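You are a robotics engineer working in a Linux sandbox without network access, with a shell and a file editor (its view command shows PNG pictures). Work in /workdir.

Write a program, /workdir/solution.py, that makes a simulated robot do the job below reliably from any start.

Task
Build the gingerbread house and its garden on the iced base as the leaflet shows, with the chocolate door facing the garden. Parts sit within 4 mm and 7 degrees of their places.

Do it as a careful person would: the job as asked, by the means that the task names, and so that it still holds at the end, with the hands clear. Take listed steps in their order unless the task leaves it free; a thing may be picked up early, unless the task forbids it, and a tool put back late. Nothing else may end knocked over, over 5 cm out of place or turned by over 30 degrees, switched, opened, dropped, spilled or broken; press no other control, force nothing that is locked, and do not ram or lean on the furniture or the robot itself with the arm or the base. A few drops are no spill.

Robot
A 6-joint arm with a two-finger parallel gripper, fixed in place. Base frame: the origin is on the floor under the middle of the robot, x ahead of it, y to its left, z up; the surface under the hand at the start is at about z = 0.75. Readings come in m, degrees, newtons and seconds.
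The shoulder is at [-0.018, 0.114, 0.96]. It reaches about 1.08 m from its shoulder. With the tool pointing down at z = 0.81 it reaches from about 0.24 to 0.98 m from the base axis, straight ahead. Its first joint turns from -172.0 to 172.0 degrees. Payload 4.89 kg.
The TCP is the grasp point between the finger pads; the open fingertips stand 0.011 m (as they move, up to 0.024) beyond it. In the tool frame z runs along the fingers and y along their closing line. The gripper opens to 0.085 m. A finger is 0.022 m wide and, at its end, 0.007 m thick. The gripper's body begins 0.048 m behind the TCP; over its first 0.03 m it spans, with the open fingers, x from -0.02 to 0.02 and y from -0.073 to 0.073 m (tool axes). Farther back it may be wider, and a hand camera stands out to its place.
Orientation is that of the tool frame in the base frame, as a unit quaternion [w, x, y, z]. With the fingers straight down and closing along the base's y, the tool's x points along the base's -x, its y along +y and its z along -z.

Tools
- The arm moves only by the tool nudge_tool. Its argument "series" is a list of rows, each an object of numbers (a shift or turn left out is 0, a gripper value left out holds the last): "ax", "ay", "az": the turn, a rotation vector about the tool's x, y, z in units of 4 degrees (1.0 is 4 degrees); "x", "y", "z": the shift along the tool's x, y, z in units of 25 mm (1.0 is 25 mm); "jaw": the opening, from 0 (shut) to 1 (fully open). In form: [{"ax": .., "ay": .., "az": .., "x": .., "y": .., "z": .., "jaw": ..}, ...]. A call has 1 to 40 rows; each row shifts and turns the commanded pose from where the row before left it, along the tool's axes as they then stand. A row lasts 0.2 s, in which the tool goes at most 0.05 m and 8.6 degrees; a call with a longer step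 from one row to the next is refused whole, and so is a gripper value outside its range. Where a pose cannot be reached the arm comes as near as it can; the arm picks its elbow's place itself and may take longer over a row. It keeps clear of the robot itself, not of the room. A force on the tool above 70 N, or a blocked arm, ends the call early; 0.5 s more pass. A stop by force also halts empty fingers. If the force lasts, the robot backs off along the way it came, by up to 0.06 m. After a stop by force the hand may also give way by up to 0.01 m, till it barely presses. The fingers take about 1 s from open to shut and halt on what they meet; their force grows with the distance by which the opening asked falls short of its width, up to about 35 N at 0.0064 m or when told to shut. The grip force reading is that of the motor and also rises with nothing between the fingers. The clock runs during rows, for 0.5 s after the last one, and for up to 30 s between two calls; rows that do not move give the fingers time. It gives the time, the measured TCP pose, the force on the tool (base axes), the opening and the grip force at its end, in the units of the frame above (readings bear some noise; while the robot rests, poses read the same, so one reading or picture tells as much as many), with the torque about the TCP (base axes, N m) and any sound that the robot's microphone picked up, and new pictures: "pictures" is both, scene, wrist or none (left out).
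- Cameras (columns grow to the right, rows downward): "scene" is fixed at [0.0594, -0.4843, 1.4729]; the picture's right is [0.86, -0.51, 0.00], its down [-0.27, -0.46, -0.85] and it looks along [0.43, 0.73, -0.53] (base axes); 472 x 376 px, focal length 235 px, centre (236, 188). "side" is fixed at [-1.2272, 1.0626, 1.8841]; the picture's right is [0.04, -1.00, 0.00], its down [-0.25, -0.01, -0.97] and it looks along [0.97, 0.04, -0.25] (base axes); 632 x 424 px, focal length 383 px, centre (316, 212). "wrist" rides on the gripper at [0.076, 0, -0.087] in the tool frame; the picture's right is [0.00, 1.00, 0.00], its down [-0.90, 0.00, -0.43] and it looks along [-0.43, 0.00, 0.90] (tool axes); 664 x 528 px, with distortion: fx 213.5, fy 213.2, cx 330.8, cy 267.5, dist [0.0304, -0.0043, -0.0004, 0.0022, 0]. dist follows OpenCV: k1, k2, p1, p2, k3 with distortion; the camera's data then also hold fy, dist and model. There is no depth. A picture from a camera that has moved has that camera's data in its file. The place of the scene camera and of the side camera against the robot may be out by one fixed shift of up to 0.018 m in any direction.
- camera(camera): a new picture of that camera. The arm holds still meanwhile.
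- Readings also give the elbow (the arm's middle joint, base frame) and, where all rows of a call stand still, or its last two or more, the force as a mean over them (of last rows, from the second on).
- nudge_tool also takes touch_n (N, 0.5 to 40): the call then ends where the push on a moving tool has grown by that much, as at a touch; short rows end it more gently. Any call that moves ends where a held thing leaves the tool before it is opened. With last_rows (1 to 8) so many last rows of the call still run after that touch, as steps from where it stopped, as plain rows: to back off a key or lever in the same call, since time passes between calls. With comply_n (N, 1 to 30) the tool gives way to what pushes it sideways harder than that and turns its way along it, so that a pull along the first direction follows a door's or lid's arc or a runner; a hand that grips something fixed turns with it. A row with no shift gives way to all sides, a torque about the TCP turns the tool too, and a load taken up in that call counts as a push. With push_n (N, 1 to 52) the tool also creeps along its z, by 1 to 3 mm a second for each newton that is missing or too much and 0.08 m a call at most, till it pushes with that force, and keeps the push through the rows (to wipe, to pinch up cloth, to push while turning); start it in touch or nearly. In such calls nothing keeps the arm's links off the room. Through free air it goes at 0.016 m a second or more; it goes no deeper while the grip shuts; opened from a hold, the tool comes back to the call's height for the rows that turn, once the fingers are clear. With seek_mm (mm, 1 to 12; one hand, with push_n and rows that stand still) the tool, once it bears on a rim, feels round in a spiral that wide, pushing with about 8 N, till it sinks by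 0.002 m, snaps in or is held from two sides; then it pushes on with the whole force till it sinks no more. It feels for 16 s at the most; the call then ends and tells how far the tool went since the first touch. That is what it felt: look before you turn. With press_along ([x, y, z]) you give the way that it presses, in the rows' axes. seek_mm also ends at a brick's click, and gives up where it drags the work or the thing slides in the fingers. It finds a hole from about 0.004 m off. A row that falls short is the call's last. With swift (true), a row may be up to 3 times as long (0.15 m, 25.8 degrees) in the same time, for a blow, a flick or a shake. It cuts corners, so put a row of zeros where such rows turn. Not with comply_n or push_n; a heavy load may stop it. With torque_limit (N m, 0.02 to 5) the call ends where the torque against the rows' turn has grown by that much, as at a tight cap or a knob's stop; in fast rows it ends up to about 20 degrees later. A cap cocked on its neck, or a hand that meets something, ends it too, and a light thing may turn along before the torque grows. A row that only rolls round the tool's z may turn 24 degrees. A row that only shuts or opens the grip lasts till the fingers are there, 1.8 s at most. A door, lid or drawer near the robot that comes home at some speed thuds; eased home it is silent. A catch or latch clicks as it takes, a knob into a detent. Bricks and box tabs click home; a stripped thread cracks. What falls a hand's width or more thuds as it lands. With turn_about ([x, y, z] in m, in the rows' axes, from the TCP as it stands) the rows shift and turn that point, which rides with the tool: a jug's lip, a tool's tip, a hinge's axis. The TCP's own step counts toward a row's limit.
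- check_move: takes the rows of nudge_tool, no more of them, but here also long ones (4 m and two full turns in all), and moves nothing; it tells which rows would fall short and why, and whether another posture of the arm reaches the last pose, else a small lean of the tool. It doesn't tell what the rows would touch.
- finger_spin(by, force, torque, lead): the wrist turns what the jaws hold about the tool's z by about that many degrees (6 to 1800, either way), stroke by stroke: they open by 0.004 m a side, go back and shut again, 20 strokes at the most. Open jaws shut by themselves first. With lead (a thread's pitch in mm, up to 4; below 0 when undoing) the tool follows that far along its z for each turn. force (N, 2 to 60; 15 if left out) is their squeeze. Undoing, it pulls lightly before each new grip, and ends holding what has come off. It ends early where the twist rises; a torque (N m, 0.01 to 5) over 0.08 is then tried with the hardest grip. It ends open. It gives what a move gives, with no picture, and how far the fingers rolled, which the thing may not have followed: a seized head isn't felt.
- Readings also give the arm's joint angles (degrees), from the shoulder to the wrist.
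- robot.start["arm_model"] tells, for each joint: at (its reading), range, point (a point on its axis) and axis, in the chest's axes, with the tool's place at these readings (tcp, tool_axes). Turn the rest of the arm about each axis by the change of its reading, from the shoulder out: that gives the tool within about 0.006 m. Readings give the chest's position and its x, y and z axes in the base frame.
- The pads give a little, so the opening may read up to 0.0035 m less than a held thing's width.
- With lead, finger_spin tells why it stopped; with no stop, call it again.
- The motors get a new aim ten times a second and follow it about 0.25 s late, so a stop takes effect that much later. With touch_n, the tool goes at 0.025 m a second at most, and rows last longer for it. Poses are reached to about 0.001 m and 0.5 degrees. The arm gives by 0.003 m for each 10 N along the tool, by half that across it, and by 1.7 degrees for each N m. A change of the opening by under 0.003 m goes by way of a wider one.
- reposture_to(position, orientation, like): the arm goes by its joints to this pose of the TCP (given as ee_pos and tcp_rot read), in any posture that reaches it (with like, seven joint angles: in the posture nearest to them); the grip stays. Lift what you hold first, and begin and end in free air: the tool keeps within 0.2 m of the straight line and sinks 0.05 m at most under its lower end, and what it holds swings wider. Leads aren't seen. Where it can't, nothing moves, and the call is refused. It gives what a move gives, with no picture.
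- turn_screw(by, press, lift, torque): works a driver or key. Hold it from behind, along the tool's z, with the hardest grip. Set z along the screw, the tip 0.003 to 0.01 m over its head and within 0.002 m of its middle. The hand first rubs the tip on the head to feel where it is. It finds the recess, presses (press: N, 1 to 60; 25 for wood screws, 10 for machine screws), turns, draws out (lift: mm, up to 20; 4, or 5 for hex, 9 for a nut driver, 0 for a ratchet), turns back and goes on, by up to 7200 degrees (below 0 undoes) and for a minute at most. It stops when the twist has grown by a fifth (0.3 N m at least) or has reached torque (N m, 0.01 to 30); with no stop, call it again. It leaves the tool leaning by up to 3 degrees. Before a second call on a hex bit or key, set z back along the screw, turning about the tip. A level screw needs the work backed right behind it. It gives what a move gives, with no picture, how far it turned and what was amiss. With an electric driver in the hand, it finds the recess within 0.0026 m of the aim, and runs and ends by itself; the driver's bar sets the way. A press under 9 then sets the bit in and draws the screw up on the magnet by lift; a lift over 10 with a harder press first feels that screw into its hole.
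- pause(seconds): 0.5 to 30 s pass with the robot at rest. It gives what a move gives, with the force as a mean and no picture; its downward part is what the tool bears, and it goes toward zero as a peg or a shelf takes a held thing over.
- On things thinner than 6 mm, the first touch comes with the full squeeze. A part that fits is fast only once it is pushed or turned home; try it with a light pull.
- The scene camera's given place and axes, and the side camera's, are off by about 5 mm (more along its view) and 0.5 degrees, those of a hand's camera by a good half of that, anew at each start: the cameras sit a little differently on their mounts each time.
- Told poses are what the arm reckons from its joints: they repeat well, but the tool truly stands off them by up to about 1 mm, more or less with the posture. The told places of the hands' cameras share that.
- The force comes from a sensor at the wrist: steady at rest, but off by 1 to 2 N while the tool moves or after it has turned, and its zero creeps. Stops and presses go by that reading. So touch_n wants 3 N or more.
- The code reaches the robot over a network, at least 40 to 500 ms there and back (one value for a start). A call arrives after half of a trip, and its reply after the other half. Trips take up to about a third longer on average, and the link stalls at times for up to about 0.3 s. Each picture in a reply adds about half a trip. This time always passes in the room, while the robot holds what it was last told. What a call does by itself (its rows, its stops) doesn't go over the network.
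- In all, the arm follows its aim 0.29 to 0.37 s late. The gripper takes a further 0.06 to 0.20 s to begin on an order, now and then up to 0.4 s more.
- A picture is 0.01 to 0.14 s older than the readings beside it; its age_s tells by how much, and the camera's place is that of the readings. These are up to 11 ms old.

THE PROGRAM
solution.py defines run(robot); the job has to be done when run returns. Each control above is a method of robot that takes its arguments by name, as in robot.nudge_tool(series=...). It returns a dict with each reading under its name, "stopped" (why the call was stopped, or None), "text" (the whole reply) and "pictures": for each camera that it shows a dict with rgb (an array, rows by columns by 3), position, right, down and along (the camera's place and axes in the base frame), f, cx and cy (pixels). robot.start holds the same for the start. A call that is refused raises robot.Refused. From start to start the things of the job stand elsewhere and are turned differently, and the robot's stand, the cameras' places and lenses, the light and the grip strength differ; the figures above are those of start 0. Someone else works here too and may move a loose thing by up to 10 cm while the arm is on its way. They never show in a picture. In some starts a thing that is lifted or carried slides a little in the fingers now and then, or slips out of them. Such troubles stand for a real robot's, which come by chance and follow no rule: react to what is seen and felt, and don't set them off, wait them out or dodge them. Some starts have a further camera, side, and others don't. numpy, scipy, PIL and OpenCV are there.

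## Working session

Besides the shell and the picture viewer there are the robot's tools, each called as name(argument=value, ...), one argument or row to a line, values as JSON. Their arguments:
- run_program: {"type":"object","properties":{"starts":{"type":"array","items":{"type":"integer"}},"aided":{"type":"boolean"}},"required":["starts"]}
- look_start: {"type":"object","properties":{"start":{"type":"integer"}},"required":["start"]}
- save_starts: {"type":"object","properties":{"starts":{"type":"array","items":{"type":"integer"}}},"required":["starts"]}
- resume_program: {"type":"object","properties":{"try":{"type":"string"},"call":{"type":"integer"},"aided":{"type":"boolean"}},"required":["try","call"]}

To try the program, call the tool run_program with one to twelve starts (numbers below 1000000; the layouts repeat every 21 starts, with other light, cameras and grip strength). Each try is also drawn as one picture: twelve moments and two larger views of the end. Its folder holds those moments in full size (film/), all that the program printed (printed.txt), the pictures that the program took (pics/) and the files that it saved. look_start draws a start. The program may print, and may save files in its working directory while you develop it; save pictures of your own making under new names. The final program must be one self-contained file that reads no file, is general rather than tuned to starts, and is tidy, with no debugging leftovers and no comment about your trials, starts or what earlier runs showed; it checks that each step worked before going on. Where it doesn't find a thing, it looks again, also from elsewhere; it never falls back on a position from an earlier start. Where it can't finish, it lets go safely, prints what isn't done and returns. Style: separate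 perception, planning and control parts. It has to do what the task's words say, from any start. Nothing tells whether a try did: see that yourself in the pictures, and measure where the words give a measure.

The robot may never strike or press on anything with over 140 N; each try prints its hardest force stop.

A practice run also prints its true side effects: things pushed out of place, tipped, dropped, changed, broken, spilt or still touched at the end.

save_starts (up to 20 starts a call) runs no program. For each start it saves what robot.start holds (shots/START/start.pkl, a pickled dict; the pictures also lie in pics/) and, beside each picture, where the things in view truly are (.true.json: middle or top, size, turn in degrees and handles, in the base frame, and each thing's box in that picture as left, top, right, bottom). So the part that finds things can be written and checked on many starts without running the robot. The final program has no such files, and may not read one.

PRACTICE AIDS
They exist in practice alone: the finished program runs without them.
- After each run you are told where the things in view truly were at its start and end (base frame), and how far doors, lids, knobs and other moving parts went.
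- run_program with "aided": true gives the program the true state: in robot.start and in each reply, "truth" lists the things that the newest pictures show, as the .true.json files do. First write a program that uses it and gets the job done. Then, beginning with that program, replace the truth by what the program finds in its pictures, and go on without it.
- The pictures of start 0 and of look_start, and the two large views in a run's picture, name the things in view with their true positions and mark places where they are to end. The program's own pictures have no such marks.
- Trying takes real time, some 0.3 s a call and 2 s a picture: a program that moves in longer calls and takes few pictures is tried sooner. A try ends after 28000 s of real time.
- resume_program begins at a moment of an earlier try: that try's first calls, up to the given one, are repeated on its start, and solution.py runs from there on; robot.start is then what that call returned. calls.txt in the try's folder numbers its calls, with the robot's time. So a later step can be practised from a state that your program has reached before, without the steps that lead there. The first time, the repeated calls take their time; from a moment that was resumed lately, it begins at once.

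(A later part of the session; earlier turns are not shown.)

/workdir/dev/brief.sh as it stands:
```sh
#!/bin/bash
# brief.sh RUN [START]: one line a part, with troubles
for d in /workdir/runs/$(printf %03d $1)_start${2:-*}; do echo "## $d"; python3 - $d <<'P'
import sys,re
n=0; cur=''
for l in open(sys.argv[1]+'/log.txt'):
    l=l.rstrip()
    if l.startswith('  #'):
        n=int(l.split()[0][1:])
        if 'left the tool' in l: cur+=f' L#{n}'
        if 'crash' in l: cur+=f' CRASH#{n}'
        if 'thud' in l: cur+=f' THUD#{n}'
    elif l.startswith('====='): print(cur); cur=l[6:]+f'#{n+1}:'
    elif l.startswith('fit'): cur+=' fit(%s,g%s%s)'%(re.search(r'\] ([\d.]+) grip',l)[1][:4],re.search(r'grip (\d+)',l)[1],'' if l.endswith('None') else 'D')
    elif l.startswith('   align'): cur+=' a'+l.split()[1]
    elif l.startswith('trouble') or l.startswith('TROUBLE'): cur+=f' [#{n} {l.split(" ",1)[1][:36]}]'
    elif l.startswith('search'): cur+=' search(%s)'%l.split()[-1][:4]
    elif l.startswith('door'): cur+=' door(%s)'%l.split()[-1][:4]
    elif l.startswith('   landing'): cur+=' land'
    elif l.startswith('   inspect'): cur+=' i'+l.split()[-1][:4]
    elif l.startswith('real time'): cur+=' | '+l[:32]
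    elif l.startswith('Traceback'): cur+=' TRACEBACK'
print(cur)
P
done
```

run_program(
  starts=[206,210,207,211,212,213,214,215],
)

```text
start 206: the program ran to its end; ended at 990 s after 393 calls; force stops 0; side effects: none; picture: runs/035_start206/film.png
truly, at the start (base frame, m): gingerbread wall middle [0.587, 0.424, 0.794], turned -135.0 degrees; door gable middle [0.519, 0.492, 0.808], turned -135.0 degrees; roof panel middle [0.46, 0.318, 0.772], turned 135.0 degrees; biscuit tree middle [0.841, 0.17, 0.799], turned -135.0 degrees; biscuit fence middle [0.909, 0.103, 0.78], turned -135.0 degrees; cake pop middle [0.746, 0.098, 0.766], turned 112.0 degrees; gingerbread wall middle [0.555, 0.456, 0.794], turned -135.0 degrees; plain gable middle [0.484, 0.527, 0.808], turned -135.0 degrees; roof panel middle [0.371, 0.407, 0.772], turned 135.0 degrees; biscuit tree middle [0.873, 0.138, 0.799], turned -135.0 degrees; biscuit fence middle [0.94, 0.071, 0.78], turned -135.0 degrees; cake pop middle [0.838, 0.025, 0.791], turned 135.0 degrees; candy stick middle [0.76, -0.011, 0.77], turned 45.0 degrees; iced base middle [0.675, 0.258, 0.767], turned -45.0 degrees; grey pastry board middle [0.661, 0.244, 0.761], turned -45.0 degrees
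truly, at the end (base frame, m): gingerbread wall middle [0.734, 0.255, 0.801], turned -135.0 degrees; door gable middle [0.672, 0.254, 0.826], turned -45.0 degrees; roof panel middle [0.736, 0.253, 0.859], turned 135.0 degrees; biscuit tree middle [0.579, 0.284, 0.806], turned 135.0 degrees; biscuit fence middle [0.559, 0.229, 0.787], turned 135.0 degrees; cake pop middle [0.659, 0.192, 0.796], turned 144.0 degrees; gingerbread wall middle [0.673, 0.317, 0.801], turned -135.0 degrees; plain gable middle [0.734, 0.316, 0.827], turned 135.0 degrees; roof panel middle [0.671, 0.319, 0.859], turned 135.0 degrees; biscuit tree middle [0.701, 0.162, 0.806], turned -45.0 degrees; biscuit fence middle [0.646, 0.142, 0.787], turned -45.0 degrees; cake pop middle [0.609, 0.242, 0.796], turned 135.0 degrees; candy stick middle [0.703, 0.286, 0.884], turned 135.0 degrees; iced base middle [0.675, 0.258, 0.767], turned -45.0 degrees; grey pastry board middle [0.661, 0.244, 0.761], turned -45.0 degrees; gingerbread leaflet middle [0.885, 0.47, 0.883], turned -48.0 degrees
The house and its garden are built.

start 210: the program ran to its end; ended at 971 s after 371 calls; force stops 0; side effects: none; picture: runs/035_start210/film.png
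truly, at the start (base frame, m): gingerbread wall middle [0.481, 0.389, 0.794], turned -135.0 degrees; door gable middle [0.413, 0.457, 0.808], turned -135.0 degrees; roof panel middle [0.354, 0.283, 0.772], turned 135.0 degrees; biscuit tree middle [0.735, 0.134, 0.799], turned -135.0 degrees; biscuit fence middle [0.803, 0.067, 0.78], turned -135.0 degrees; cake pop middle [0.686, 0.091, 0.766], turned -84.0 degrees; gingerbread wall middle [0.449, 0.421, 0.794], turned -135.0 degrees; plain gable middle [0.378, 0.491, 0.808], turned -135.0 degrees; roof panel middle [0.265, 0.371, 0.772], turned 135.0 degrees; biscuit tree middle [0.767, 0.103, 0.799], turned -135.0 degrees; biscuit fence middle [0.834, 0.035, 0.78], turned -135.0 degrees; cake pop middle [0.732, -0.011, 0.791], turned 135.0 degrees; candy stick middle [0.654, -0.046, 0.77], turned 45.0 degrees; gingerbread leaflet middle [0.763, 0.476, 0.883], turned -41.0 degrees; iced base middle [0.569, 0.223, 0.767], turned -45.0 degrees; grey pastry board middle [0.555, 0.209, 0.761], turned -45.0 degrees
truly, at the end (base frame, m): gingerbread wall middle [0.628, 0.221, 0.801], turned -135.0 degrees; door gable middle [0.566, 0.22, 0.826], turned -45.0 degrees; roof panel middle [0.63, 0.218, 0.859], turned 135.0 degrees; biscuit tree middle [0.473, 0.248, 0.806], turned 135.0 degrees; biscuit fence middle [0.452, 0.194, 0.787], turned 135.0 degrees; cake pop middle [0.501, 0.208, 0.795], turned 141.0 degrees; gingerbread wall middle [0.567, 0.281, 0.801], turned -135.0 degrees; plain gable middle [0.628, 0.281, 0.826], turned 135.0 degrees; roof panel middle [0.564, 0.283, 0.859], turned 135.0 degrees; biscuit tree middle [0.595, 0.126, 0.806], turned -45.0 degrees; biscuit fence middle [0.541, 0.106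, 0.787], turned -45.0 degrees; cake pop middle [0.554, 0.156, 0.796], turned 135.0 degrees; candy stick middle [0.596, 0.25, 0.884], turned 135.0 degrees; iced base middle [0.569, 0.223, 0.767], turned -45.0 degrees; grey pastry board middle [0.555, 0.209, 0.761], turned -45.0 degrees; gingerbread leaflet middle [0.763, 0.476, 0.883], turned -41.0 degrees
The house and its garden are built.

start 207: the program ran to its end; ended at 1187 s after 485 calls; force stops 0; side effects: none; picture: runs/035_start207/film.png
truly, at the start (base frame, m): gingerbread wall middle [0.375, 0.424, 0.794], turned -135.0 degrees; door gable middle [0.307, 0.493, 0.808], turned -135.0 degrees; roof panel middle [0.247, 0.318, 0.772], turned 135.0 degrees; biscuit tree middle [0.629, 0.17, 0.799], turned -135.0 degrees; biscuit fence middle [0.697, 0.103, 0.78], turned -135.0 degrees; cake pop middle [0.42, 0.056, 0.765], turned 131.0 degrees; gingerbread wall middle [0.343, 0.456, 0.794], turned -135.0 degrees; plain gable middle [0.272, 0.527, 0.808], turned -135.0 degrees; roof panel middle [0.159, 0.407, 0.772], turned 135.0 degrees; biscuit tree middle [0.661, 0.138, 0.799], turned -135.0 degrees; biscuit fence middle [0.728, 0.071, 0.78], turned -135.0 degrees; cake pop middle [0.662, 0.213, 0.766], turned -138.0 degrees; candy stick middle [0.548, -0.011, 0.77], turned 45.0 degrees; gingerbread leaflet middle [0.663, 0.488, 0.883], turned -46.0 degrees; iced base middle [0.463, 0.258, 0.767], turned -45.0 degrees; grey pastry board middle [0.449, 0.244, 0.761], turned -45.0 degrees
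truly, at the end (base frame, m): gingerbread wall middle [0.522, 0.256, 0.801], turned -135.0 degrees; door gable middle [0.46, 0.255, 0.826], turned -45.0 degrees; roof panel middle [0.524, 0.254, 0.859], turned 135.0 degrees; biscuit tree middle [0.367, 0.284, 0.806], turned 135.0 degrees; biscuit fence middle [0.347, 0.229, 0.787], turned 135.0 degrees; cake pop middle [0.447, 0.192, 0.796], turned -169.0 degrees; gingerbread wall middle [0.461, 0.317, 0.801], turned -135.0 degrees; plain gable middle [0.522, 0.317, 0.826], turned -45.0 degrees; roof panel middle [0.459, 0.319, 0.859], turned 135.0 degrees; biscuit tree middle [0.489, 0.162, 0.806], turned -45.0 degrees; biscuit fence middle [0.435, 0.141, 0.787], turned -45.0 degrees; cake pop middle [0.397, 0.242, 0.796], turned 159.0 degrees; candy stick middle [0.491, 0.286, 0.884], turned -45.0 degrees; iced base middle [0.463, 0.258, 0.767], turned -45.0 degrees; grey pastry board middle [0.449, 0.244, 0.761], turned -45.0 degrees; gingerbread leaflet middle [0.663, 0.488, 0.883], turned -46.0 degrees
The house and its garden are built.

start 211: the program ran to its end; ended at 955 s after 401 calls; force stops 0; side effects: none; picture: runs/035_start211/film.png
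truly, at the start (base frame, m): gingerbread wall middle [0.552, 0.53, 0.794], turned -135.0 degrees; door gable middle [0.483, 0.599, 0.808], turned -135.0 degrees; roof panel middle [0.424, 0.424, 0.772], turned 135.0 degrees; biscuit tree middle [0.806, 0.276, 0.799], turned -135.0 degrees; biscuit fence middle [0.873, 0.209, 0.78], turned -135.0 degrees; cake pop middle [0.558, 0.193, 0.766], turned -113.0 degrees; gingerbread wall middle [0.52, 0.562, 0.794], turned -135.0 degrees; plain gable middle [0.449, 0.633, 0.808], turned -135.0 degrees; roof panel middle [0.336, 0.513, 0.772], turned 135.0 degrees; biscuit tree middle [0.838, 0.244, 0.799], turned -135.0 degrees; biscuit fence middle [0.905, 0.177, 0.78], turned -135.0 degrees; candy stick middle [0.725, 0.095, 0.77], turned 45.0 degrees; grey pastry board middle [0.626, 0.35, 0.761], turned -45.0 degrees; iced base middle [0.64, 0.364, 0.767], turned -45.0 degrees
truly, at the end (base frame, m): gingerbread wall middle [0.698, 0.362, 0.801], turned -135.0 degrees; door gable middle [0.636, 0.361, 0.826], turned -45.0 degrees; roof panel middle [0.701, 0.36, 0.859], turned 135.0 degrees; biscuit tree middle [0.544, 0.39, 0.806], turned 135.0 degrees; biscuit fence middle [0.523, 0.336, 0.787], turned 135.0 degrees; cake pop middle [0.574, 0.349, 0.796], turned 126.0 degrees; gingerbread wall middle [0.637, 0.423, 0.801], turned -135.0 degrees; plain gable middle [0.698, 0.423, 0.826], turned 135.0 degrees; roof panel middle [0.635, 0.425, 0.859], turned 135.0 degrees; biscuit tree middle [0.665, 0.268, 0.806], turned -45.0 degrees; biscuit fence middle [0.611, 0.248, 0.787], turned -45.0 degrees; cake pop middle [0.625, 0.297, 0.795], turned 128.0 degrees; candy stick middle [0.667, 0.392, 0.884], turned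 135.0 degrees; iced base middle [0.64, 0.364, 0.767], turned -45.0 degrees; grey pastry board middle [0.626, 0.35, 0.761], turned -45.0 degrees; gingerbread leaflet middle [0.855, 0.587, 0.883], turned -34.0 degrees
The house and its garden are built.

start 212: the program ran to its end; ended at 636 s after 252 calls; force stops 0; side effects: none; picture: runs/035_start212/film.png
truly, at the start (base frame, m): gingerbread wall middle [0.445, 0.424, 0.794], turned -135.0 degrees; door gable middle [0.377, 0.492, 0.808], turned -135.0 degrees; roof panel middle [0.318, 0.318, 0.772], turned 135.0 degrees; biscuit tree middle [0.7, 0.17, 0.799], turned -135.0 degrees; biscuit fence middle [0.767, 0.103, 0.78], turned -135.0 degrees; cake pop middle [0.636, 0.109, 0.766], turned 72.0 degrees; gingerbread wall middle [0.414, 0.456, 0.794], turned -135.0 degrees; plain gable middle [0.343, 0.527, 0.808], turned -135.0 degrees; roof panel middle [0.23, 0.407, 0.772], turned 135.0 degrees; biscuit tree middle [0.732, 0.138, 0.799], turned -135.0 degrees; biscuit fence middle [0.799, 0.071, 0.78], turned -135.0 degrees; cake pop middle [0.696, 0.025, 0.791], turned 135.0 degrees; candy stick middle [0.619, -0.011, 0.77], turned 45.0 degrees; grey pastry board middle [0.52, 0.244, 0.761], turned -45.0 degrees; iced base middle [0.534, 0.258, 0.767], turned -45.0 degrees
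truly, at the end (base frame, m): gingerbread wall middle [0.592, 0.255, 0.801], turned -135.0 degrees; door gable middle [0.531, 0.255, 0.826], turned -45.0 degrees; roof panel middle [0.595, 0.254, 0.859], turned 135.0 degrees; biscuit tree middle [0.437, 0.283, 0.806], turned 135.0 degrees; biscuit fence middle [0.767, 0.103, 0.78], turned -135.0 degrees; cake pop middle [0.636, 0.109, 0.766], turned 72.0 degrees; gingerbread wall middle [0.531, 0.316, 0.801], turned -135.0 degrees; plain gable middle [0.592, 0.316, 0.826], turned 135.0 degrees; roof panel middle [0.529, 0.318, 0.859], turned 135.0 degrees; biscuit tree middle [0.559, 0.162, 0.806], turned -45.0 degrees; biscuit fence middle [0.799, 0.071, 0.78], turned -135.0 degrees; cake pop middle [0.696, 0.025, 0.791], turned 135.0 degrees; candy stick middle [0.562, 0.286, 0.884], turned -45.0 degrees; iced base middle [0.534, 0.258, 0.767], turned -45.0 degrees; grey pastry board middle [0.52, 0.244, 0.761], turned -45.0 degrees; gingerbread leaflet middle [0.727, 0.504, 0.883], turned -44.0 degrees
Stopped because there is no room to grip it.  Not in place: cake pop, cake pop, fence, fence.

start 213: the program ran to its end; ended at 1168 s after 456 calls; force stops 0; side effects: house fence0 broken; bit~0/3 is still touched; bit~0/4 is still touched; picture: runs/035_start213/film.png
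truly, at the start (base frame, m): gingerbread wall middle [0.481, 0.53, 0.794], turned -135.0 degrees; door gable middle [0.413, 0.599, 0.808], turned -135.0 degrees; roof panel middle [0.354, 0.424, 0.772], turned 135.0 degrees; biscuit tree middle [0.735, 0.276, 0.799], turned -135.0 degrees; biscuit fence middle [0.803, 0.209, 0.78], turned -135.0 degrees; cake pop middle [0.806, 0.336, 0.763], turned -21.0 degrees; gingerbread wall middle [0.449, 0.562, 0.794], turned -135.0 degrees; plain gable middle [0.378, 0.633, 0.808], turned -135.0 degrees; roof panel middle [0.265, 0.513, 0.772], turned 135.0 degrees; biscuit tree middle [0.767, 0.244, 0.799], turned -135.0 degrees; biscuit fence middle [0.834, 0.177, 0.78], turned -135.0 degrees; cake pop middle [0.732, 0.131, 0.791], turned 135.0 degrees; candy stick middle [0.654, 0.095, 0.77], turned 45.0 degrees
truly, at the end (base frame, m): gingerbread wall middle [0.628, 0.362, 0.801], turned -135.0 degrees; door gable middle [0.566, 0.36, 0.826], turned -45.0 degrees; roof panel middle [0.63, 0.359, 0.859], turned 135.0 degrees; biscuit tree middle [0.473, 0.389, 0.806], turned 135.0 degrees; biscuit fence middle [-14.92, 2.899, -59.978], turned -135.0 degrees; cake pop middle [0.503, 0.348, 0.796], turned 126.0 degrees; gingerbread wall middle [0.567, 0.423, 0.801], turned -135.0 degrees; plain gable middle [0.628, 0.422, 0.826], turned 135.0 degrees; roof panel middle [0.565, 0.425, 0.859], turned 135.0 degrees; biscuit tree middle [0.594, 0.268, 0.806], turned -45.0 degrees; biscuit fence middle [0.834, 0.177, 0.78], turned -135.0 degrees; cake pop middle [0.554, 0.297, 0.796], turned 105.0 degrees; candy stick middle [0.598, 0.392, 0.884], turned 135.0 degrees; iced base middle [0.569, 0.364, 0.767], turned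 -45.0 degrees; grey pastry board middle [0.555, 0.35, 0.761], turned -45.0 degrees; gingerbread leaflet middle [0.739, 0.625, 0.883], turned -39.0 degrees
Stopped because it broke.  Not in place: fence, fence.

start 214: the program ran to its end; ended at 1134 s after 482 calls; force stops 0; side effects: none; picture: runs/035_start214/film.png
truly, at the start (base frame, m): gingerbread wall middle [0.481, 0.53, 0.794], turned -135.0 degrees; door gable middle [0.413, 0.599, 0.808], turned -135.0 degrees; roof panel middle [0.354, 0.424, 0.772], turned 135.0 degrees; biscuit tree middle [0.735, 0.276, 0.799], turned -135.0 degrees; biscuit fence middle [0.803, 0.209, 0.78], turned -135.0 degrees; cake pop middle [0.655, 0.172, 0.773], turned -74.0 degrees; gingerbread wall middle [0.449, 0.562, 0.794], turned -135.0 degrees; plain gable middle [0.378, 0.633, 0.808], turned -135.0 degrees; roof panel middle [0.265, 0.513, 0.772], turned 135.0 degrees; biscuit tree middle [0.767, 0.244, 0.799], turned -135.0 degrees; biscuit fence middle [0.834, 0.177, 0.78], turned -135.0 degrees; cake pop middle [0.428, 0.239, 0.761], turned -81.0 degrees; candy stick middle [0.654, 0.095, 0.77], turned 45.0 degrees
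truly, at the end (base frame, m): gingerbread wall middle [0.628, 0.362, 0.801], turned -135.0 degrees; door gable middle [0.566, 0.361, 0.826], turned -45.0 degrees; roof panel middle [0.629, 0.359, 0.859], turned 135.0 degrees; biscuit tree middle [0.473, 0.39, 0.806], turned 135.0 degrees; biscuit fence middle [0.453, 0.335, 0.787], turned 135.0 degrees; cake pop middle [0.503, 0.348, 0.796], turned 138.0 degrees; gingerbread wall middle [0.567, 0.423, 0.801], turned -135.0 degrees; plain gable middle [0.627, 0.423, 0.826], turned 135.0 degrees; roof panel middle [0.564, 0.425, 0.859], turned 135.0 degrees; biscuit tree middle [0.594, 0.268, 0.806], turned -45.0 degrees; biscuit fence middle [0.54, 0.248, 0.787], turned -45.0 degrees; cake pop middle [0.553, 0.298, 0.796], turned 54.0 degrees; candy stick middle [0.597, 0.392, 0.884], turned -45.0 degrees; iced base middle [0.569, 0.364, 0.767], turned -45.0 degrees; grey pastry board middle [0.555, 0.35, 0.761], turned -45.0 degrees; gingerbread leaflet middle [0.747, 0.573, 0.883], turned -42.0 degrees
The house and its garden are built.

start 215: the program ran to its end; ended at 1091 s after 430 calls; force stops 0; side effects: none; picture: runs/035_start215/film.png
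truly, at the start (base frame, m): gingerbread wall middle [0.481, 0.53, 0.794], turned -135.0 degrees; door gable middle [0.413, 0.599, 0.808], turned -135.0 degrees; roof panel middle [0.354, 0.424, 0.772], turned 135.0 degrees; biscuit tree middle [0.735, 0.276, 0.799], turned -135.0 degrees; biscuit fence middle [0.803, 0.209, 0.78], turned -135.0 degrees; gingerbread wall middle [0.449, 0.562, 0.794], turned -135.0 degrees; plain gable middle [0.378, 0.633, 0.808], turned -135.0 degrees; roof panel middle [0.265, 0.513, 0.772], turned 135.0 degrees; biscuit tree middle [0.767, 0.244, 0.799], turned -135.0 degrees; biscuit fence middle [0.834, 0.177, 0.78], turned -135.0 degrees; cake pop middle [0.533, 0.161, 0.766], turned -94.0 degrees; candy stick middle [0.654, 0.095, 0.77], turned 45.0 degrees
truly, at the end (base frame, m): gingerbread wall middle [0.628, 0.362, 0.801], turned -135.0 degrees; door gable middle [0.566, 0.361, 0.826], turned -45.0 degrees; roof panel middle [0.63, 0.359, 0.859], turned 135.0 degrees; biscuit tree middle [0.473, 0.39, 0.806], turned 135.0 degrees; biscuit fence middle [0.453, 0.335, 0.787], turned 135.0 degrees; cake pop middle [0.502, 0.348, 0.796], turned -94.0 degrees; gingerbread wall middle [0.567, 0.423, 0.801], turned -135.0 degrees; plain gable middle [0.628, 0.423, 0.826], turned 135.0 degrees; roof panel middle [0.565, 0.425, 0.859], turned 135.0 degrees; biscuit tree middle [0.595, 0.268, 0.806], turned -45.0 degrees; biscuit fence middle [0.54, 0.247, 0.787], turned -45.0 degrees; cake pop middle [0.553, 0.297, 0.796], turned 114.0 degrees; candy stick middle [0.597, 0.392, 0.884], turned -45.0 degrees; iced base middle [0.569, 0.364, 0.767], turned -45.0 degrees; grey pastry board middle [0.555, 0.35, 0.761], turned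 -45.0 degrees; gingerbread leaflet middle [0.77, 0.589, 0.883], turned -54.0 degrees
The house and its garden are built.
```

```bash
cd /workdir; cp -r src dev/src_035; dev/brief.sh 35
```

```text
## /workdir/runs/035_start206
 search(0.93) search(0.96)
wall#14: fit(0.94,g0) a3 i0.94
wall#37: fit(0.92,g8) a0 [#70 it has slipped in the fingers] land fit(0.93,g0) a1 i0.95
gable#100: door(0.98) fit(0.98,g1) a8 i0.93
gable#134: fit(0.99,g0) a1 i0.93
roof panel#164: fit(0.97,g2) a4 a5 i0.97
roof panel#195: fit(1.0,g2) a3 i0.99
candy stick#214: fit(0.82,g17) a4 i0.90
tree#234: fit(0.91,g0) a2 i0.88
tree#260: fit(0.8,g0) a7 i0.93
cake pop#293: fit(1.0,g188) a0 i1.0
cake pop#312: fit(0.96,g139) a7 i0.95
fence#335: fit(0.74,g0) a0 i0.82
fence#362: fit(0.9,g0) a0 i0.87
review#390: i0.96 i0.94 i0.86 i0.93 i0.91 i0.91 i0.99 i0.94 i0.96 | real time 1767.262 cpu 118.405 3
## /workdir/runs/035_start207
 search(1.0) search(0.98)
wall#14: fit(0.94,g0) a0 i0.95
wall#43: fit(0.94,g8) a7 i0.98
gable#79: door(1.00) fit(0.91,g1) a5 i0.93
gable#118: fit(0.96,g0) a7 i0.90
roof panel#154: fit(0.98,g2) a4 i0.98
roof panel#176: fit(1.0,g2) [#181 the fingers did not get hold of it] fit(0.28,g6) [#183 it is not where it was] search(0.85) fit(1.0,g6) a10 i0.98
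candy stick#215: fit(0.77,g16) a0 i0.89
tree#232: fit(0.86,g0) a3 i0.88
tree#260: fit(0.86,g0) a5 i0.96
cake pop#288: fit(0.96,g18D) fit(1.0,g91) a4 a1 [#341 it has slipped in the fingers] land fit(0.96,g92) fit(1.0,g92) a4 i0.98
cake pop#373: fit(0.98,g125D) fit(1.0,g129) a4 i0.87
fence#417: fit(0.92,g0) a4 i0.93
fence#450: fit(0.89,g0) a7 i0.81
review#482: i0.97 i0.96 i0.92 i0.96 i0.95 i0.89 i0.97 i0.97 i0.88 | real time 2109.941 cpu 164.682 3
## /workdir/runs/035_start210
 search(0.97) search(0.97)
wall#14: fit(0.95,g0) a1 i0.92
wall#45: fit(0.95,g8) a6 i0.92
gable#78: door(1.05) fit(0.96,g1) a1 i0.93
gable#115: fit(0.99,g0) a0 i0.97
roof panel#150: fit(0.96,g2) a0 i0.94
roof panel#168: fit(1.0,g2) a0 i0.98
candy stick#184: fit(0.84,g17) a0 i0.85
tree#200: fit(0.79,g0) a4 i0.88
tree#229: fit(0.78,g0) a1 i0.88
cake pop#255: fit(0.92,g140) L#259 a5 i0.95
cake pop#284: fit(1.0,g188) a1 i0.93
fence#308: fit(0.89,g0) a1 i0.82
fence#335: fit(0.90,g0) a5 i0.85
review#368: i0.95 i0.98 i0.90 i0.98 i0.95 i0.98 i0.98 i0.96 i0.92 | real time 1729.987 cpu 113.281 3
## /workdir/runs/035_start211
 search(0.98) search(0.96)
wall#15: fit(0.96,g0) a1 i0.93
wall#34: fit(0.96,g8) a7 i0.96
gable#68: door(1.03) fit(0.89,g1) a2 i0.95
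gable#97: fit(0.96,g0) a1 i0.95
roof panel#131: fit(0.99,g2) a1 i0.98
roof panel#150: fit(1.0,g2) a2 i0.98
candy stick#168: fit(0.82,g16) a5 i0.86
tree#190: fit(0.98,g0) a3 i0.92
tree#220: fit(0.86,g0) a1 i0.89
cake pop#245: fit(0.84,g92) a8 i0.98
cake pop#272: fit(0.92,g109D) L#275 fit(0.96,g92) a3 i0.95
fence#326: fit(0.90,g0) a3 a2 i0.82
fence#361: fit(0.97,g0) a6 i0.82
review#398: i0.98 i0.95 i0.91 i0.99 i0.95 i0.93 i0.98 i0.97 i0.94 | real time 1714.235 cpu 119.58 3.
## /workdir/runs/035_start212
 search(0.95) search(0.97)
wall#14: fit(0.91,g0) a6 i0.90
wall#39: fit(0.93,g8) a2 i0.86
gable#64: door(1.01) fit(0.98,g1) a8 i0.87
gable#103: fit(0.97,g0) a1 i0.97
roof panel#134: fit(0.92,g2) a0 i0.98
roof panel#152: fit(1.0,g2) a5 i0.95
candy stick#173: fit(0.76,g17) a9 i0.81
tree#198: fit(0.86,g0) a0 i0.86
tree#226: fit(0.82,g0) a1 i0.83
cake pop#252: [#251 there is no room to grip it] | real time 1013.731 cpu 55.912 3.
## /workdir/runs/035_start213
 search(0.82) search(0.86)
wall#16: fit(0.92,g0) a1 i0.91
wall#40: fit(0.90,g8) a4 i0.94
gable#67: door(1.01) fit(0.99,g1) a3 i0.88
gable#109: fit(1.0,g0) a8 i0.93
roof panel#149: fit(0.95,g2) [#159 the fingers did not get hold of it] fit(0.62,g2) fit(0.27,g2) [#162 it is not where it was] search(0.97) fit(0.97,g2) a3 i0.95
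roof panel#188: fit(1.0,g2) a5 i0.95
candy stick#209: fit(0.72,g17) a2 i0.81
tree#227: fit(0.78,g0) a0 [#249 it has slipped in the fingers] land fit(0.85,g0) fit(0.89,g0) a2 i0.86
tree#274: fit(0.73,g0) a2 a2 a5 a2 i0.41 i0.58 search(0.78) fit(0.90,g1D) fit(0.88,g0) a5 i0.90
cake pop#388: fit(0.96,g23D) fit(0.94,g92) a0 i0.98
cake pop#427: fit(0.98,g188) a6 i0.89
fence#452: fit(0.74,g0) CRASH#455 [#455 it broke] | real time 2096.439 cpu 176.601 3
## /workdir/runs/035_start214
 search(0.96) search(0.94)
wall#15: fit(0.95,g0) a9 i0.91
wall#55: fit(0.96,g8) a5 i0.93
gable#82: door(1.01) fit(0.97,g1) a6 i0.90
gable#120: fit(1.0,g0) a0 i0.96
roof panel#155: fit(0.97,g2) a4 i0.96
roof panel#177: fit(1.0,g2) a0 i0.98
candy stick#193: fit(0.73,g16) a0 i0.89
tree#210: fit(0.83,g0) a0 i0.87
tree#238: fit(0.75,g0) a8 i0.87
cake pop#268: fit(0.98,g45D) fit(0.96,g92) a2 i0.83
cake pop#310: fit(0.96,g66D) L#313 fit(0.98,g129) [#341 it has slipped in the fingers] land fit(1.0,g129) a0 i0.91
fence#389: fit(0.75,g0) a3 [#416 it has slipped in the fingers] land fit(0.92,g0) a4 i0.82
fence#445: fit(0.93,g0) a1 i0.77
review#479: i0.94 i0.93 i0.86 i0.94 i0.89 i0.88 i0.85 i0.88 i0.92 | real time 2086.63 cpu 143.861 3.
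## /workdir/runs/035_start215
 search(0.98) search(0.95)
wall#15: fit(0.91,g0) a10 i0.94
wall#53: fit(0.93,g8) a1 [#81 it has slipped in the fingers] land fit(0.94,g0) a5 i0.93
gable#116: door(0.99) fit(1.0,g1) a0 i0.92
gable#145: fit(0.98,g0) a9 i0.97
roof panel#188: fit(0.96,g2) a7 i0.97
roof panel#213: fit(1.0,g2) a3 i0.97
candy stick#232: fit(0.81,g17) a3 i0.87
tree#251: fit(0.80,g0) a1 i0.94
tree#283: fit(0.78,g0) a0 i0.92
cake pop#311: fit(1.0,g129) a3 i1.0
cake pop#335: fit(0.94,g92) a4 i0.89
fence#364: fit(0.95,g0) a2 i0.94
fence#395: fit(0.92,g0) a5 i0.87
review#427: i0.95 i0.96 i0.84 i0.93 i0.93 i0.89 i0.88 i0.94 i0.93 | real time 1914.392 cpu 109.751 3
```

```bash
cd /workdir; cat src/20_kit.py; sed -n 1,80p dev/lib.py
```

```text
# ======================================================================================== the hand

FULL_OPENING = 0.085
CAMERA_BODY = Shape(Prism([(37, -145), (37, -120), (62, -92), (91, -78), (106, -112)], -18, 18))
WRIST_JOINT, WRIST_LENGTH = Capsule(130).skin(8 * MM), 0.242
DOWN = turn(y=180)


def hand(x, y, z, heading, lean=0.0):
    """A tool pose.  The camera looks toward `heading`; `lean` swings the fingers that way."""
    return shift(x, y, z) @ turn(z=heading) @ turn(y=-lean) @ DOWN


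def heading_of(tool):
    return bearing(-(inv(swing([0, 0, -1], tool[:3, 2])) @ tool)[:3, 0])


def withdrawn(tool, distance):
    """The tool pose from which the fingers come to a grip, and to which they leave it."""
    return shift(z=distance) @ tool if abs(tool[2, 1]) < 0.1 else tool @ shift(z=-distance)


def fingertip(opening):
    """How far the fingertips stand beyond the TCP."""
    return np.sqrt(0.0575 ** 2 - (opening / 2 - 0.0057) ** 2) - 0.033


@lru_cache(None)
def gripper(opening):
    """The gripper's shape in the tool frame."""
    h, t = opening / 2 / MM, fingertip(opening) / MM
    knuckle = np.interp(opening, [0, 0.04, 0.085], [55, 61, 62]), np.interp(opening, [0, 0.085], [-63, -87])
    finger = [(h, t), (h + 8, t), (h + 14, t - 22), (h + 15, t - 37), (h, t - 37)]
    joint = [(h, t - 37), (h + 20, t - 37), (h + 32, t - 47), (knuckle[0] + 7, knuckle[1] + 3),
             (knuckle[0] + 5, knuckle[1] - 7), (20, -90), (7, -78), (h, t - 50)]
    link = [(h + 1, t - 40), (h + 14, t - 40), (20, -78), (7, -78)]
    prisms = [Prism(ring(0, 0, 78, 12), -190, -66, LYING), block(0, 0, 38, 36, -66, -50),
              block(-48, 0, 21, 44, -135, -85)]
    for side in (-1, 1):
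        for outline, half in ((finger, 11), (joint, 14), (link, 19.5)):
            prisms.append(Prism([(side * y, z) for y, z in outline], -half, half, SIDEWAYS))
    return Shape(*prisms)


@dataclass(frozen=True)
class Pinch:
    """How the fingers close on a part.  Lengths are in millimetres."""
    width: float         # of the part there
    asked: float         # the opening to ask for; less could crush the part
    snug: float          # the widest opening at which it is held well
    firm: float = 0.0    # the least grip force, in newtons, with which it is

    def opening(self, play):
        return round(min((self.width + play) * MM, FULL_OPENING), 4)


@dataclass(eq=False)
class Grip:
    """A way to hold a part."""
    tool: np.ndarray     # in the part's frame
    pinch: Pinch
    cost: float
    final: bool          # whether the part can be set into its place with it


def grip_at(frame, pinch, heading, lean=0, aside=0, depth=0, cost=0.0, final=False):
    """The grip from the frame's +z side whose fingertips end `depth` millimetres past its origin."""
    reach = shift(aside * MM, 0, depth * MM - fingertip(pinch.width * MM))
    return Grip(frame @ hand(0, 0, 0, heading, lean) @ reach, pinch, cost, final)


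# ======================================================================================= kit model

BASE_HEIGHT = 0.776                      # of the iced top over the floor, roughly
BOARD, TABLE = -18 * MM, -26 * MM        # in the kit frame
SLOT = -11.4 * MM                        # the floor of the base's slots and holes
ROOM_WALL = 0.44                         # its x in the kit frame
PITCH = 38.0                             # of the roof
BALL_RADIUS, STICK = 12 * MM, 50 * MM    # of a cake pop; the stick is counted from the ball's middle
POP_AXIS = np.linspace(0, [0, 0, -STICK], 27)

BASE = Shape(block(0, 0, 240, 250, -18, 0))
BASE_SLOTS = [oblong(side * x, y, width, length) for side in (-1, 1)
              for x, y, width, length in ((43, 40, 9.1, 126.6), (86, -50, 21.6, 9.1), (62, -103, 61.6, 9.1))]
BASE_HOLES = [ring(side * 36, -58, 6.8, 8) for side in (-1, 1)]
BASE_PATH = [ring(0, -28 - 24 * k, 15.9, 16) for k in range(4)]
RACKS = -180, -225, -275, -325, 180, 225, 275, 320
POP_STAND = [(x * MM, -50 * MM, -16 * MM) for x in (220, 280)]
POP_HOLES = [(x * MM, -58 * MM, SLOT) for x in (-36, 36)]
FIXTURES = Shape(block(250, -50, 100, 28, -18, -4),
                 *[block(x, y, 8, 6, -18, -4) for x in (205, 295) for y in (-139, -121)],
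                 *[block(x + side * 7, 55, 5, 50, -18, -7) for x in RACKS for side in (-1, 1)])
LEAFLET = Shape(Prism([(158, -26), (250, 245), (420, 245), (420, -26)], -300, 300, SIDEWAYS))

UPRIGHT, POP_LYING = np.eye(4), turn(y=-79)
FLAT, ON_END = [turn(x=90), turn(x=-90)], [turn(y=90), turn(y=-90)]


@dataclass(eq=False)
class Kind:
    """A kind of part.  Lengths are in millimetres."""
    name: str
    shape: Shape
    tint: tuple          # its shares of red and green under white light
    grips: list
    stances: list        # how it can rest on a level surface
    lead_in: float       # the way that it goes into its place
    foot: tuple          # a point that has to meet its place exactly, and so has its mirror image
    leeway: float = 0.6  # by how much the foot may miss and yet go in
    stray: tuple = (4, 2, 0.5, 0.3, 0.3, 1.5)    # how it may be off where it stands: shifts and turns in its own axes
    slide: tuple = (4, 0.05, 4, 0.05, 5, 0.05)   # how it may move in the fingers, in the tool's axes

    @property
    def feet(self):
        return np.multiply(self.foot, [[1, 1, 1], [-1, -1, 1]]) * MM


def on_slope(down, up):
    """The point of a gable that is `down` its slope from the apex and `up` off that slope."""
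    c, s = np.cos(np.radians(PITCH)), np.sin(np.radians(PITCH))
    return down * c + up * s, 101 - down * s + up * c


def plate(name, half_outline, tint, faces, tips, edges, stances=(), **more):
    """A flat biscuit.  It is set into its place by its faces, with the fingertips at one of the heights `tips`, the
    lower the better.  Fallen over, it is taken by its `edges`, each given as a point (x, z), the closing line's angle to z there, and the pinch."""
    shape = Shape(Prism(mirrored(half_outline), -4, 4))
    grips = [grip_at(shift(z=tip * MM), faces, heading, cost=(tip - tips[0]) / 2.5, final=True)
             for tip, heading in grid(tips, (0, 180))]
    for way, depth, heading in grid(np.arange(0, 360, 22.5), (30, 20), (0, 180)):
        frame = shape.middle @ turn(y=way)
        points = apply(inv(frame), shape.skin)
        rim = points[np.abs(points[:, 0]) < 11 * MM, 2].max() / MM
        grips.append(grip_at(frame, faces, heading, depth=depth - rim, cost=7 - depth / 5))
    for rank, ((x, z), way, pinch) in enumerate(edges):
        for face, side, lean, bite, heading in grid((0, 180), (1, -1)[:1 + bool(x)], (-48, -38, 0, 38, 48), (6.3, 4.8, 3.3), (0, 180)):
            if bite > 4 or not lean:
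                frame = turn(z=face) @ shift(side * x * MM, 0, z * MM) @ turn(y=side * way) @ turn(x=90) @ shift(z=(4 - bite) * MM)
                grips.append(grip_at(frame, pinch, heading, lean, -11 * np.sign(lean), cost=1 + rank + 4 * (6.3 - bite)))
    return Kind(name, shape, tint, grips, [UPRIGHT, *stances, *FLAT], **more)


def pop_grips(pinch):
    """Grips on the ball.  They are all a little askew to the stick, because a square one holds poorly.

    A lying pop can only be stood up if it is taken aslant from behind, with its stick on the camera's side.  A
    standing one is taken in the same way from any side, which keeps the hand off the house and the trees."""
    bites = [(0, aside, 9, 0.5 + abs(aside) / 4) for aside in (-6, 0, 6)]
    bites += [(side * lean, -side * aside, depth, cost) for side in (-1, 1) for lean, aside, depth, cost in
              ((22, 4, 7.5, 0.8), (36, 4, 7.5, 0.6), (44, 4, 7.5, 0), (52, 4, 7.5, 1), (44, 0, 4, 9))]
    grips = []
    for heading, side, (skew, price), (lean, aside, depth, cost) in product(
            (0, 180), (-1, 1), ((12, 0.4), (22, 0), (34, 0.8), (46, 2)), bites):
        grip = grip_at(inv(POP_LYING), pinch, heading + side * skew, lean, aside, depth, cost + price)
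        x, y, z = apply(inv(grip.tool), POP_AXIS).T / MM
        if not ((np.abs(x) < 13) & (np.abs(y) > 7.5) & (z < fingertip(pinch.width * MM) / MM + 2)).any():
            grips.append(replace(grip, final=heading == 180 and grip.tool[2, 2] < -0.64 and depth > 5))
    return grips + [replace(grip, tool=turn(z=spin) @ grip.tool, cost=grip.cost + 1)
                    for grip in grips if grip.final and grip.cost in (0, 1) for spin in range(15, 360, 15)]


GINGER = 0.51, 0.305
HEAVY, LIGHT, LUG = Pinch(8, 7.3, 8.3, 2.6), Pinch(8, 7.3, 8.3, 1.6), Pinch(13.3, 9.5, 13.6, 5)
WALL = plate("wall", [(61, 0), (62.5, 1.5), (62.5, 73), (49.8, 73), (47.7, 70.5), (47.7, 38), (38.3, 38), (38.3, 70.5), (36.6, 73)],
             GINGER, HEAVY, (33, 40, 46, 50, 55), [((x, 36.5), 0, Pinch(73, 66.5, 73, 2.5)) for x in (24, 0, 56)], ON_END,
             lead_in=12, foot=(61, 0, 0))
GABLE = plate("gable", [(36, 0), (38.3, 3), (38.3, 28), (47.7, 28), (47.7, 3), (50, 0), (62.5, 0), (62.5, 52.2),
                        on_slope(53.6, 0), on_slope(53.6, 8), on_slope(52.3, 11.7), on_slope(42.5, 11.7), on_slope(40.4, 8),
                        on_slope(40.4, 0), (0, 101)],
              GINGER, HEAVY, (59, 67, 75), [(on_slope(47, 7.5), 90 + PITCH, LUG)], lead_in=62, foot=(43, 0, 0))
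TREE = plate("tree", [(10, 0), (10, 19), (26, 19), (12.3, 41), (19.5, 41), (6.3, 61), (12.7, 61), (0, 82)],
             (0.25, 0.475), LIGHT, (55,),
             [((0, z), 90, Pinch(width, width - 3, width, 1.6)) for z, width in ((41, 39), (61, 25.4), (19, 52))],
             lead_in=12, foot=(10, 0, 0))
FENCE = plate("fence", [(28.5, 0), (30, 1.5), (30, 38.5), (24, 45), (18, 38.5), (18, 28), (14, 28), (14, 38.5), (8, 45),
                        (2, 38.5), (2, 28)],
              (0.445, 0.355), LIGHT, (17, 25),
              [((0, 27), 90, Pinch(60, 56.5, 60, 1.6)), ((0, 14), 90, Pinch(60, 56.5, 60, 1.6)),
               *[((x, 22.5), 0, Pinch(45, 42, 45, 1.6)) for x in (0, 16)]], lead_in=12, foot=(29, 0, 0))
PLATES = WALL, GABLE, TREE, FENCE
KNOB = Shape(Prism(ring(0, 0, 22, 12), 8, 28, LYING))
ROOF = Kind("roof panel", Shape(block(0, 0, 92, 136, 0, 8), rough=KNOB.solids), GINGER,
            [grip_at(shift(z=11 * MM), Pinch(22, 19, 22.6, 3), heading, final=heading % 180 == 90)
             for heading in range(0, 360, 45)],
            [UPRIGHT], lead_in=11, foot=(0, 43, 0), stray=(4, 4, 0.7, 0.3, 0.3, 3), slide=(3, 0.5, 3, 2, 5, 5))
CANDY = Kind("candy stick", Shape(Prism(ring(0, 0, 12), -65, 65)), (0.6, 0.19),
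             [grip_at(shift(y=along * MM), Pinch(12, 10.1, 12.3, 1.5), heading, depth=2.5, cost=abs(along) / 8,
                      final=abs(along) <= 35) for along, heading in grid(np.arange(-56, 57, 7), (90, 270))],
             [UPRIGHT], lead_in=4, foot=(0, 20, -6), stray=(4, 4, 0.7, 0.3, 0.01, 3), slide=(6, 0.2, 3, 0.01, 5, 0.5))
POP = Kind("cake pop", Shape(Capsule(24), Capsule(6, 47)), (0.42, 0.26),
           pop_grips(Pinch(23.2, 21.8, 22.5, 0.35)), [POP_LYING], lead_in=12, foot=(0, 0, -50),
           stray=(1.5, 1.5, 0.6, 2, 2, 0.01), leeway=3)
BALL = replace(POP, shape=Shape(Capsule(24)))
HELD_POP = replace(POP, shape=Shape(Capsule(23.2), Capsule(5.8, 47)))      # off the board it looks a little smaller
SET_BALL = replace(POP, shape=Shape(Capsule(23.5)))


def stands(pose):
    return angle_between(pose[:3, 2], [0, 0, 1]) < 3


def in_socket(middle, base):
    """The pose of a pop with its ball at `middle` if it stands in its stand or in a hole of the base, else None."""
    for socket in [*POP_STAND, *apply(base, POP_HOLES)]:
        if np.linalg.norm(middle - socket - [0, 0, STICK]) < 10 * MM:
            return shift(*socket) @ swing([0, 0, 1], middle - socket) @ shift(z=STICK)
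    return None


def settled(kind, pose):
    """A pose as seen, evened out by what is known of how such a part rests."""
    if kind is POP and pose[2, 2] < 0.97:
        pose = pose @ turn(z=bearing(pose[2]))
    if kind is CANDY:        # it is round, so its z is free to point away from what it lies on
        on_roof = 0.05 < pose[2, 3] < 0.104 and abs(pose[2, 1]) < 0.4
        away = turn(y=np.sign(pose[0, 3]) * PITCH * on_roof)[:3, 2] @ pose[:3, :3]
        pose = pose @ turn(y=bearing(away[[2, 0]]))
    if kind is ROOF and pose[2, 2] < 0:      # its outline does not tell which side the knob is on
        pose = pose @ shift(z=8 * MM) @ turn(x=180)
    middle = shift(*(pose @ kind.shape.middle)[:3, 3])
    for stance in kind.stances:
        up = pose[:3, :3] @ stance[2, :3]
        even = middle @ swing(up, [0, 0, 1]) @ inv(middle) @ pose
        gap = min(apply(even, kind.shape.skin)[:, 2].min() - np.array([TABLE, BOARD, 0]), key=abs)
        if angle_between(up, [0, 0, 1]) < 4 and abs(gap) < 1.5 * MM:
            return shift(z=-gap) @ even
    return pose


@dataclass(eq=False)
class Part:
    """A part, where it is thought to be, and the poses on the base in which it would sit right."""
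    kind: Kind
    pose: np.ndarray
    seats: list
    missing: bool = False        # then its pose only tells where to look first
    seated: bool = False
    misses: int = 0              # of its place
    bias: np.ndarray = field(default_factory=lambda: np.zeros(3))    # what they have taught about where to aim
    settings: int = 0            # how often it was let go there
    failed: list = field(default_factory=list)   # the grips that did not hold it


def leaflet():
    """The parts in the order of building.  Their first poses only tell where to look for them."""
    def at(x, y, z, yaw=0):
        return shift(x * MM, y * MM, z * MM) @ turn(z=yaw)

    def spun(seat, count=2):
        return [seat @ turn(z=360 * k / count) for k in range(count)]

    racks, sides = iter(at(x, 55, -18, 90) for x in RACKS), (1, -1)
    (eave, height), floor = on_slope(47, 0), SLOT / MM
    return [*[Part(WALL, next(racks), spun(at(43 * side, 40, floor, 90))) for side in sides],
            Part(GABLE, next(racks), [at(0, -3, 0)]), Part(GABLE, next(racks), spun(at(0, 83, 0))),
            *[Part(ROOF, at(x, -110, -18), spun(at(eave * side, 40, height) @ turn(y=PITCH * side)))
              for x, side in zip((-195, -320), sides)],
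            Part(CANDY, at(250, -130, -6, 90), spun(at(0, 40, 108.8))),
            *[Part(TREE, next(racks), spun(at(-86 * side, -50, floor))) for side in sides],
            *[Part(POP, at(200, -100, 0), spun(shift(*hole) @ shift(z=STICK), 24), missing=True) for hole in POP_HOLES],
            *[Part(FENCE, next(racks), spun(at(-62 * side, -103, floor))) for side in sides]]
import glob,pickle,json,os,sys,time
for _f in sorted(glob.glob('/workdir/src/[0-9]*.py')):
    if not _f.endswith('debug.py'): exec(compile(open(_f).read(),_f,'exec'))
np.set_printoptions(precision=2,suppress=True,floatmode='fixed',sign=' ',linewidth=180)
def six(T): return np.r_[T[:3,3]*1000,rotvec(T)]
def note(*a): print(*a)
def rundir(k,s='*'): return k if isinstance(k,str) else sorted(glob.glob('/workdir/runs/%03d_start%s'%(k,s)))[0]
class Run:
    def __init__(s,k,start='*'):
        s.dir=rundir(k,start); s.calls={c['n']:c for c in pickle.load(open(s.dir+'/calls.pkl','rb'))}
        s.files=sorted(glob.glob(s.dir+'/pics/*_wrist.png')); s.pics=[n for n,c in s.calls.items() if 'wrist' in c['pictures']]
        s.map=dict(zip(s.pics[::-1],s.files[::-1]))
        s.rig=Rig(s.last['kit'],s.last['mount'],s.last.get('gain',np.ones(3)*1.1))
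    def reply(s,n):
        c=dict(s.calls[n]); rgb=cv2.imread(s.map[n])[:,:,::-1]
        assert int(rgb.astype(np.int64).sum())==c['pictures']['wrist']['sum']
        c['pictures']={'wrist':dict(c['pictures']['wrist'],rgb=rgb)}; return c
    @property
    def last(s): return s.calls[max(s.calls)]
    @property
    def kit(s): return s.rig.kit
    def shot(s,n): return Shot(s.reply(n),s.rig)
def bgr(shot,gain=1.25): return np.ascontiguousarray(np.clip(shot.rgb[:,:,::-1]*gain,0,255).astype(np.uint8))
def sheet(ims,cols=3,out='/tmp/a.png',scale=1,labels=None):
    ims=[cv2.resize(i,None,fx=scale,fy=scale,interpolation=cv2.INTER_CUBIC if scale>=1 else cv2.INTER_AREA) for i in ims]
    h=max(i.shape[0] for i in ims); w=max(i.shape[1] for i in ims); W=np.zeros((-(-len(ims)//cols)*h,cols*w,3),np.uint8)
    for k,i in enumerate(ims):
        if labels: cv2.putText(i,str(labels[k]),(4,16),0,0.55,(0,255,255),2)
        W[k//cols*h:k//cols*h+i.shape[0],k%cols*w:k%cols*w+i.shape[1]]=i
    cv2.imwrite(out,W)
def show(r,ns,cols=4,scale=0.75,box=(0,0,664,440),out='/tmp/a.png'):
    r=r if isinstance(r,Run) else Run(r); sheet([bgr(r.shot(n))[box[1]:box[3],box[0]:box[2]] for n in ns],cols,out,scale,ns)
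def overlay(shot,things,box=None,scale=3,others=(),gain=1.4):
    box=box or (0,0,664,528); im=cv2.resize(bgr(shot,gain)[box[1]:box[3],box[0]:box[2]],None,fx=scale,fy=scale,interpolation=cv2.INTER_CUBIC)
    for shape,at in things:
        P,_,N,rim=shape.contours(apply(inv(at),shot.eye)); seen=shot.sees(apply(at,P+N*0.0003),list(things)+list(others))
        if seen.any():
            for u,k in zip((shot.project(apply(at,P[seen]))-box[:2]+0.5)*scale-0.5,rim[seen]): cv2.circle(im,tuple(np.round(u).astype(int)),1,(255,255,0) if k else (0,255,255),-1)
    return im
def rect(shot,at,xr,zr,res=0.00017,gain=1.6,y=0):
    import cam0
    class C:
        pic={'rgb':np.clip(shot.rgb,0,255).astype(np.uint8)}; proj=staticmethod(shot.project)
    return cam0.ortho(C,apply(at,[0,y,0]),at[:3,0],at[:3,2],xr,zr,res,gain)
def start_shot(k):
    d=pickle.load(open(f'/workdir/shots/{k}/start.pkl','rb')); return Shot(d,Rig())
def truth(r,n):
    out=[]
    for t in r.calls[n].get('truth',[]):
        out.append((t['name'],np.round(apply(inv(r.kit),t['centre'])*1000,1),round(wrap(t['yaw']+45)),t['tilt']))
    return out
NAMES=['wall','wall','gable','gable','roof','roof','candy','tree','tree','pop','pop','fence','fence']
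MID={'wall':36.5,'gable':50.5,'roof':14,'candy':0,'tree':41,'pop':-19,'fence':22.5}
def true_held(r,n):
    """truth of carried part: centre in tool frame minus believed, tilt"""
    c=r.calls[n]; i=c['carried']
    if i is None or not c.get('truth'): return None
    tool=inv(r.kit)@reading_pose(c); mid=apply(tool@c['held'],[0,0,MID[NAMES[i]]*MM])
    ts=[(np.linalg.norm(apply(inv(r.kit),t['centre'])-mid),t) for t in c['truth'] if NAMES[i] in t['name'] and 'leaflet' not in t['name']]
    if not ts: return None
    t=min(ts,key=lambda x:x[0])[1]
    return (apply(inv(tool),apply(inv(r.kit),t['centre']))-apply(inv(tool),mid))*1000,t['tilt'],round(wrap(t['yaw']+45))
def listing(k,st,a=0,b=9999,W=150,calls=True):
    r=Run(k,st); n=0
    for l in open(r.dir+'/log.txt'):
        l=l.rstrip()
        if l.startswith('  #'):
            n=int(l.split()[0][1:])
            if not a<=n<=b: continue
            th=true_held(r,n) if n in r.pics else None
            if calls or th is not None: print(l[:W].replace('  ',' ').replace('  ',' '),'' if th is None else 'TRUE %s tilt %s yaw %s'%(np.round(th[0],1),th[1],th[2]))
        elif a<=n<=b: print(l[:W].replace('  ',' '))
def span(k,st,name):
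    r=Run(k,st); n=0; out=[]; cur=None
    for l in open(r.dir+'/log.txt'):
        if l.startswith('  #'): n=int(l.split()[0][1:])
        if l.startswith('====='):
            if cur: out.append((cur,n)); cur=None
            if name in l: cur=n+1
    if cur: out.append((cur,n))
```

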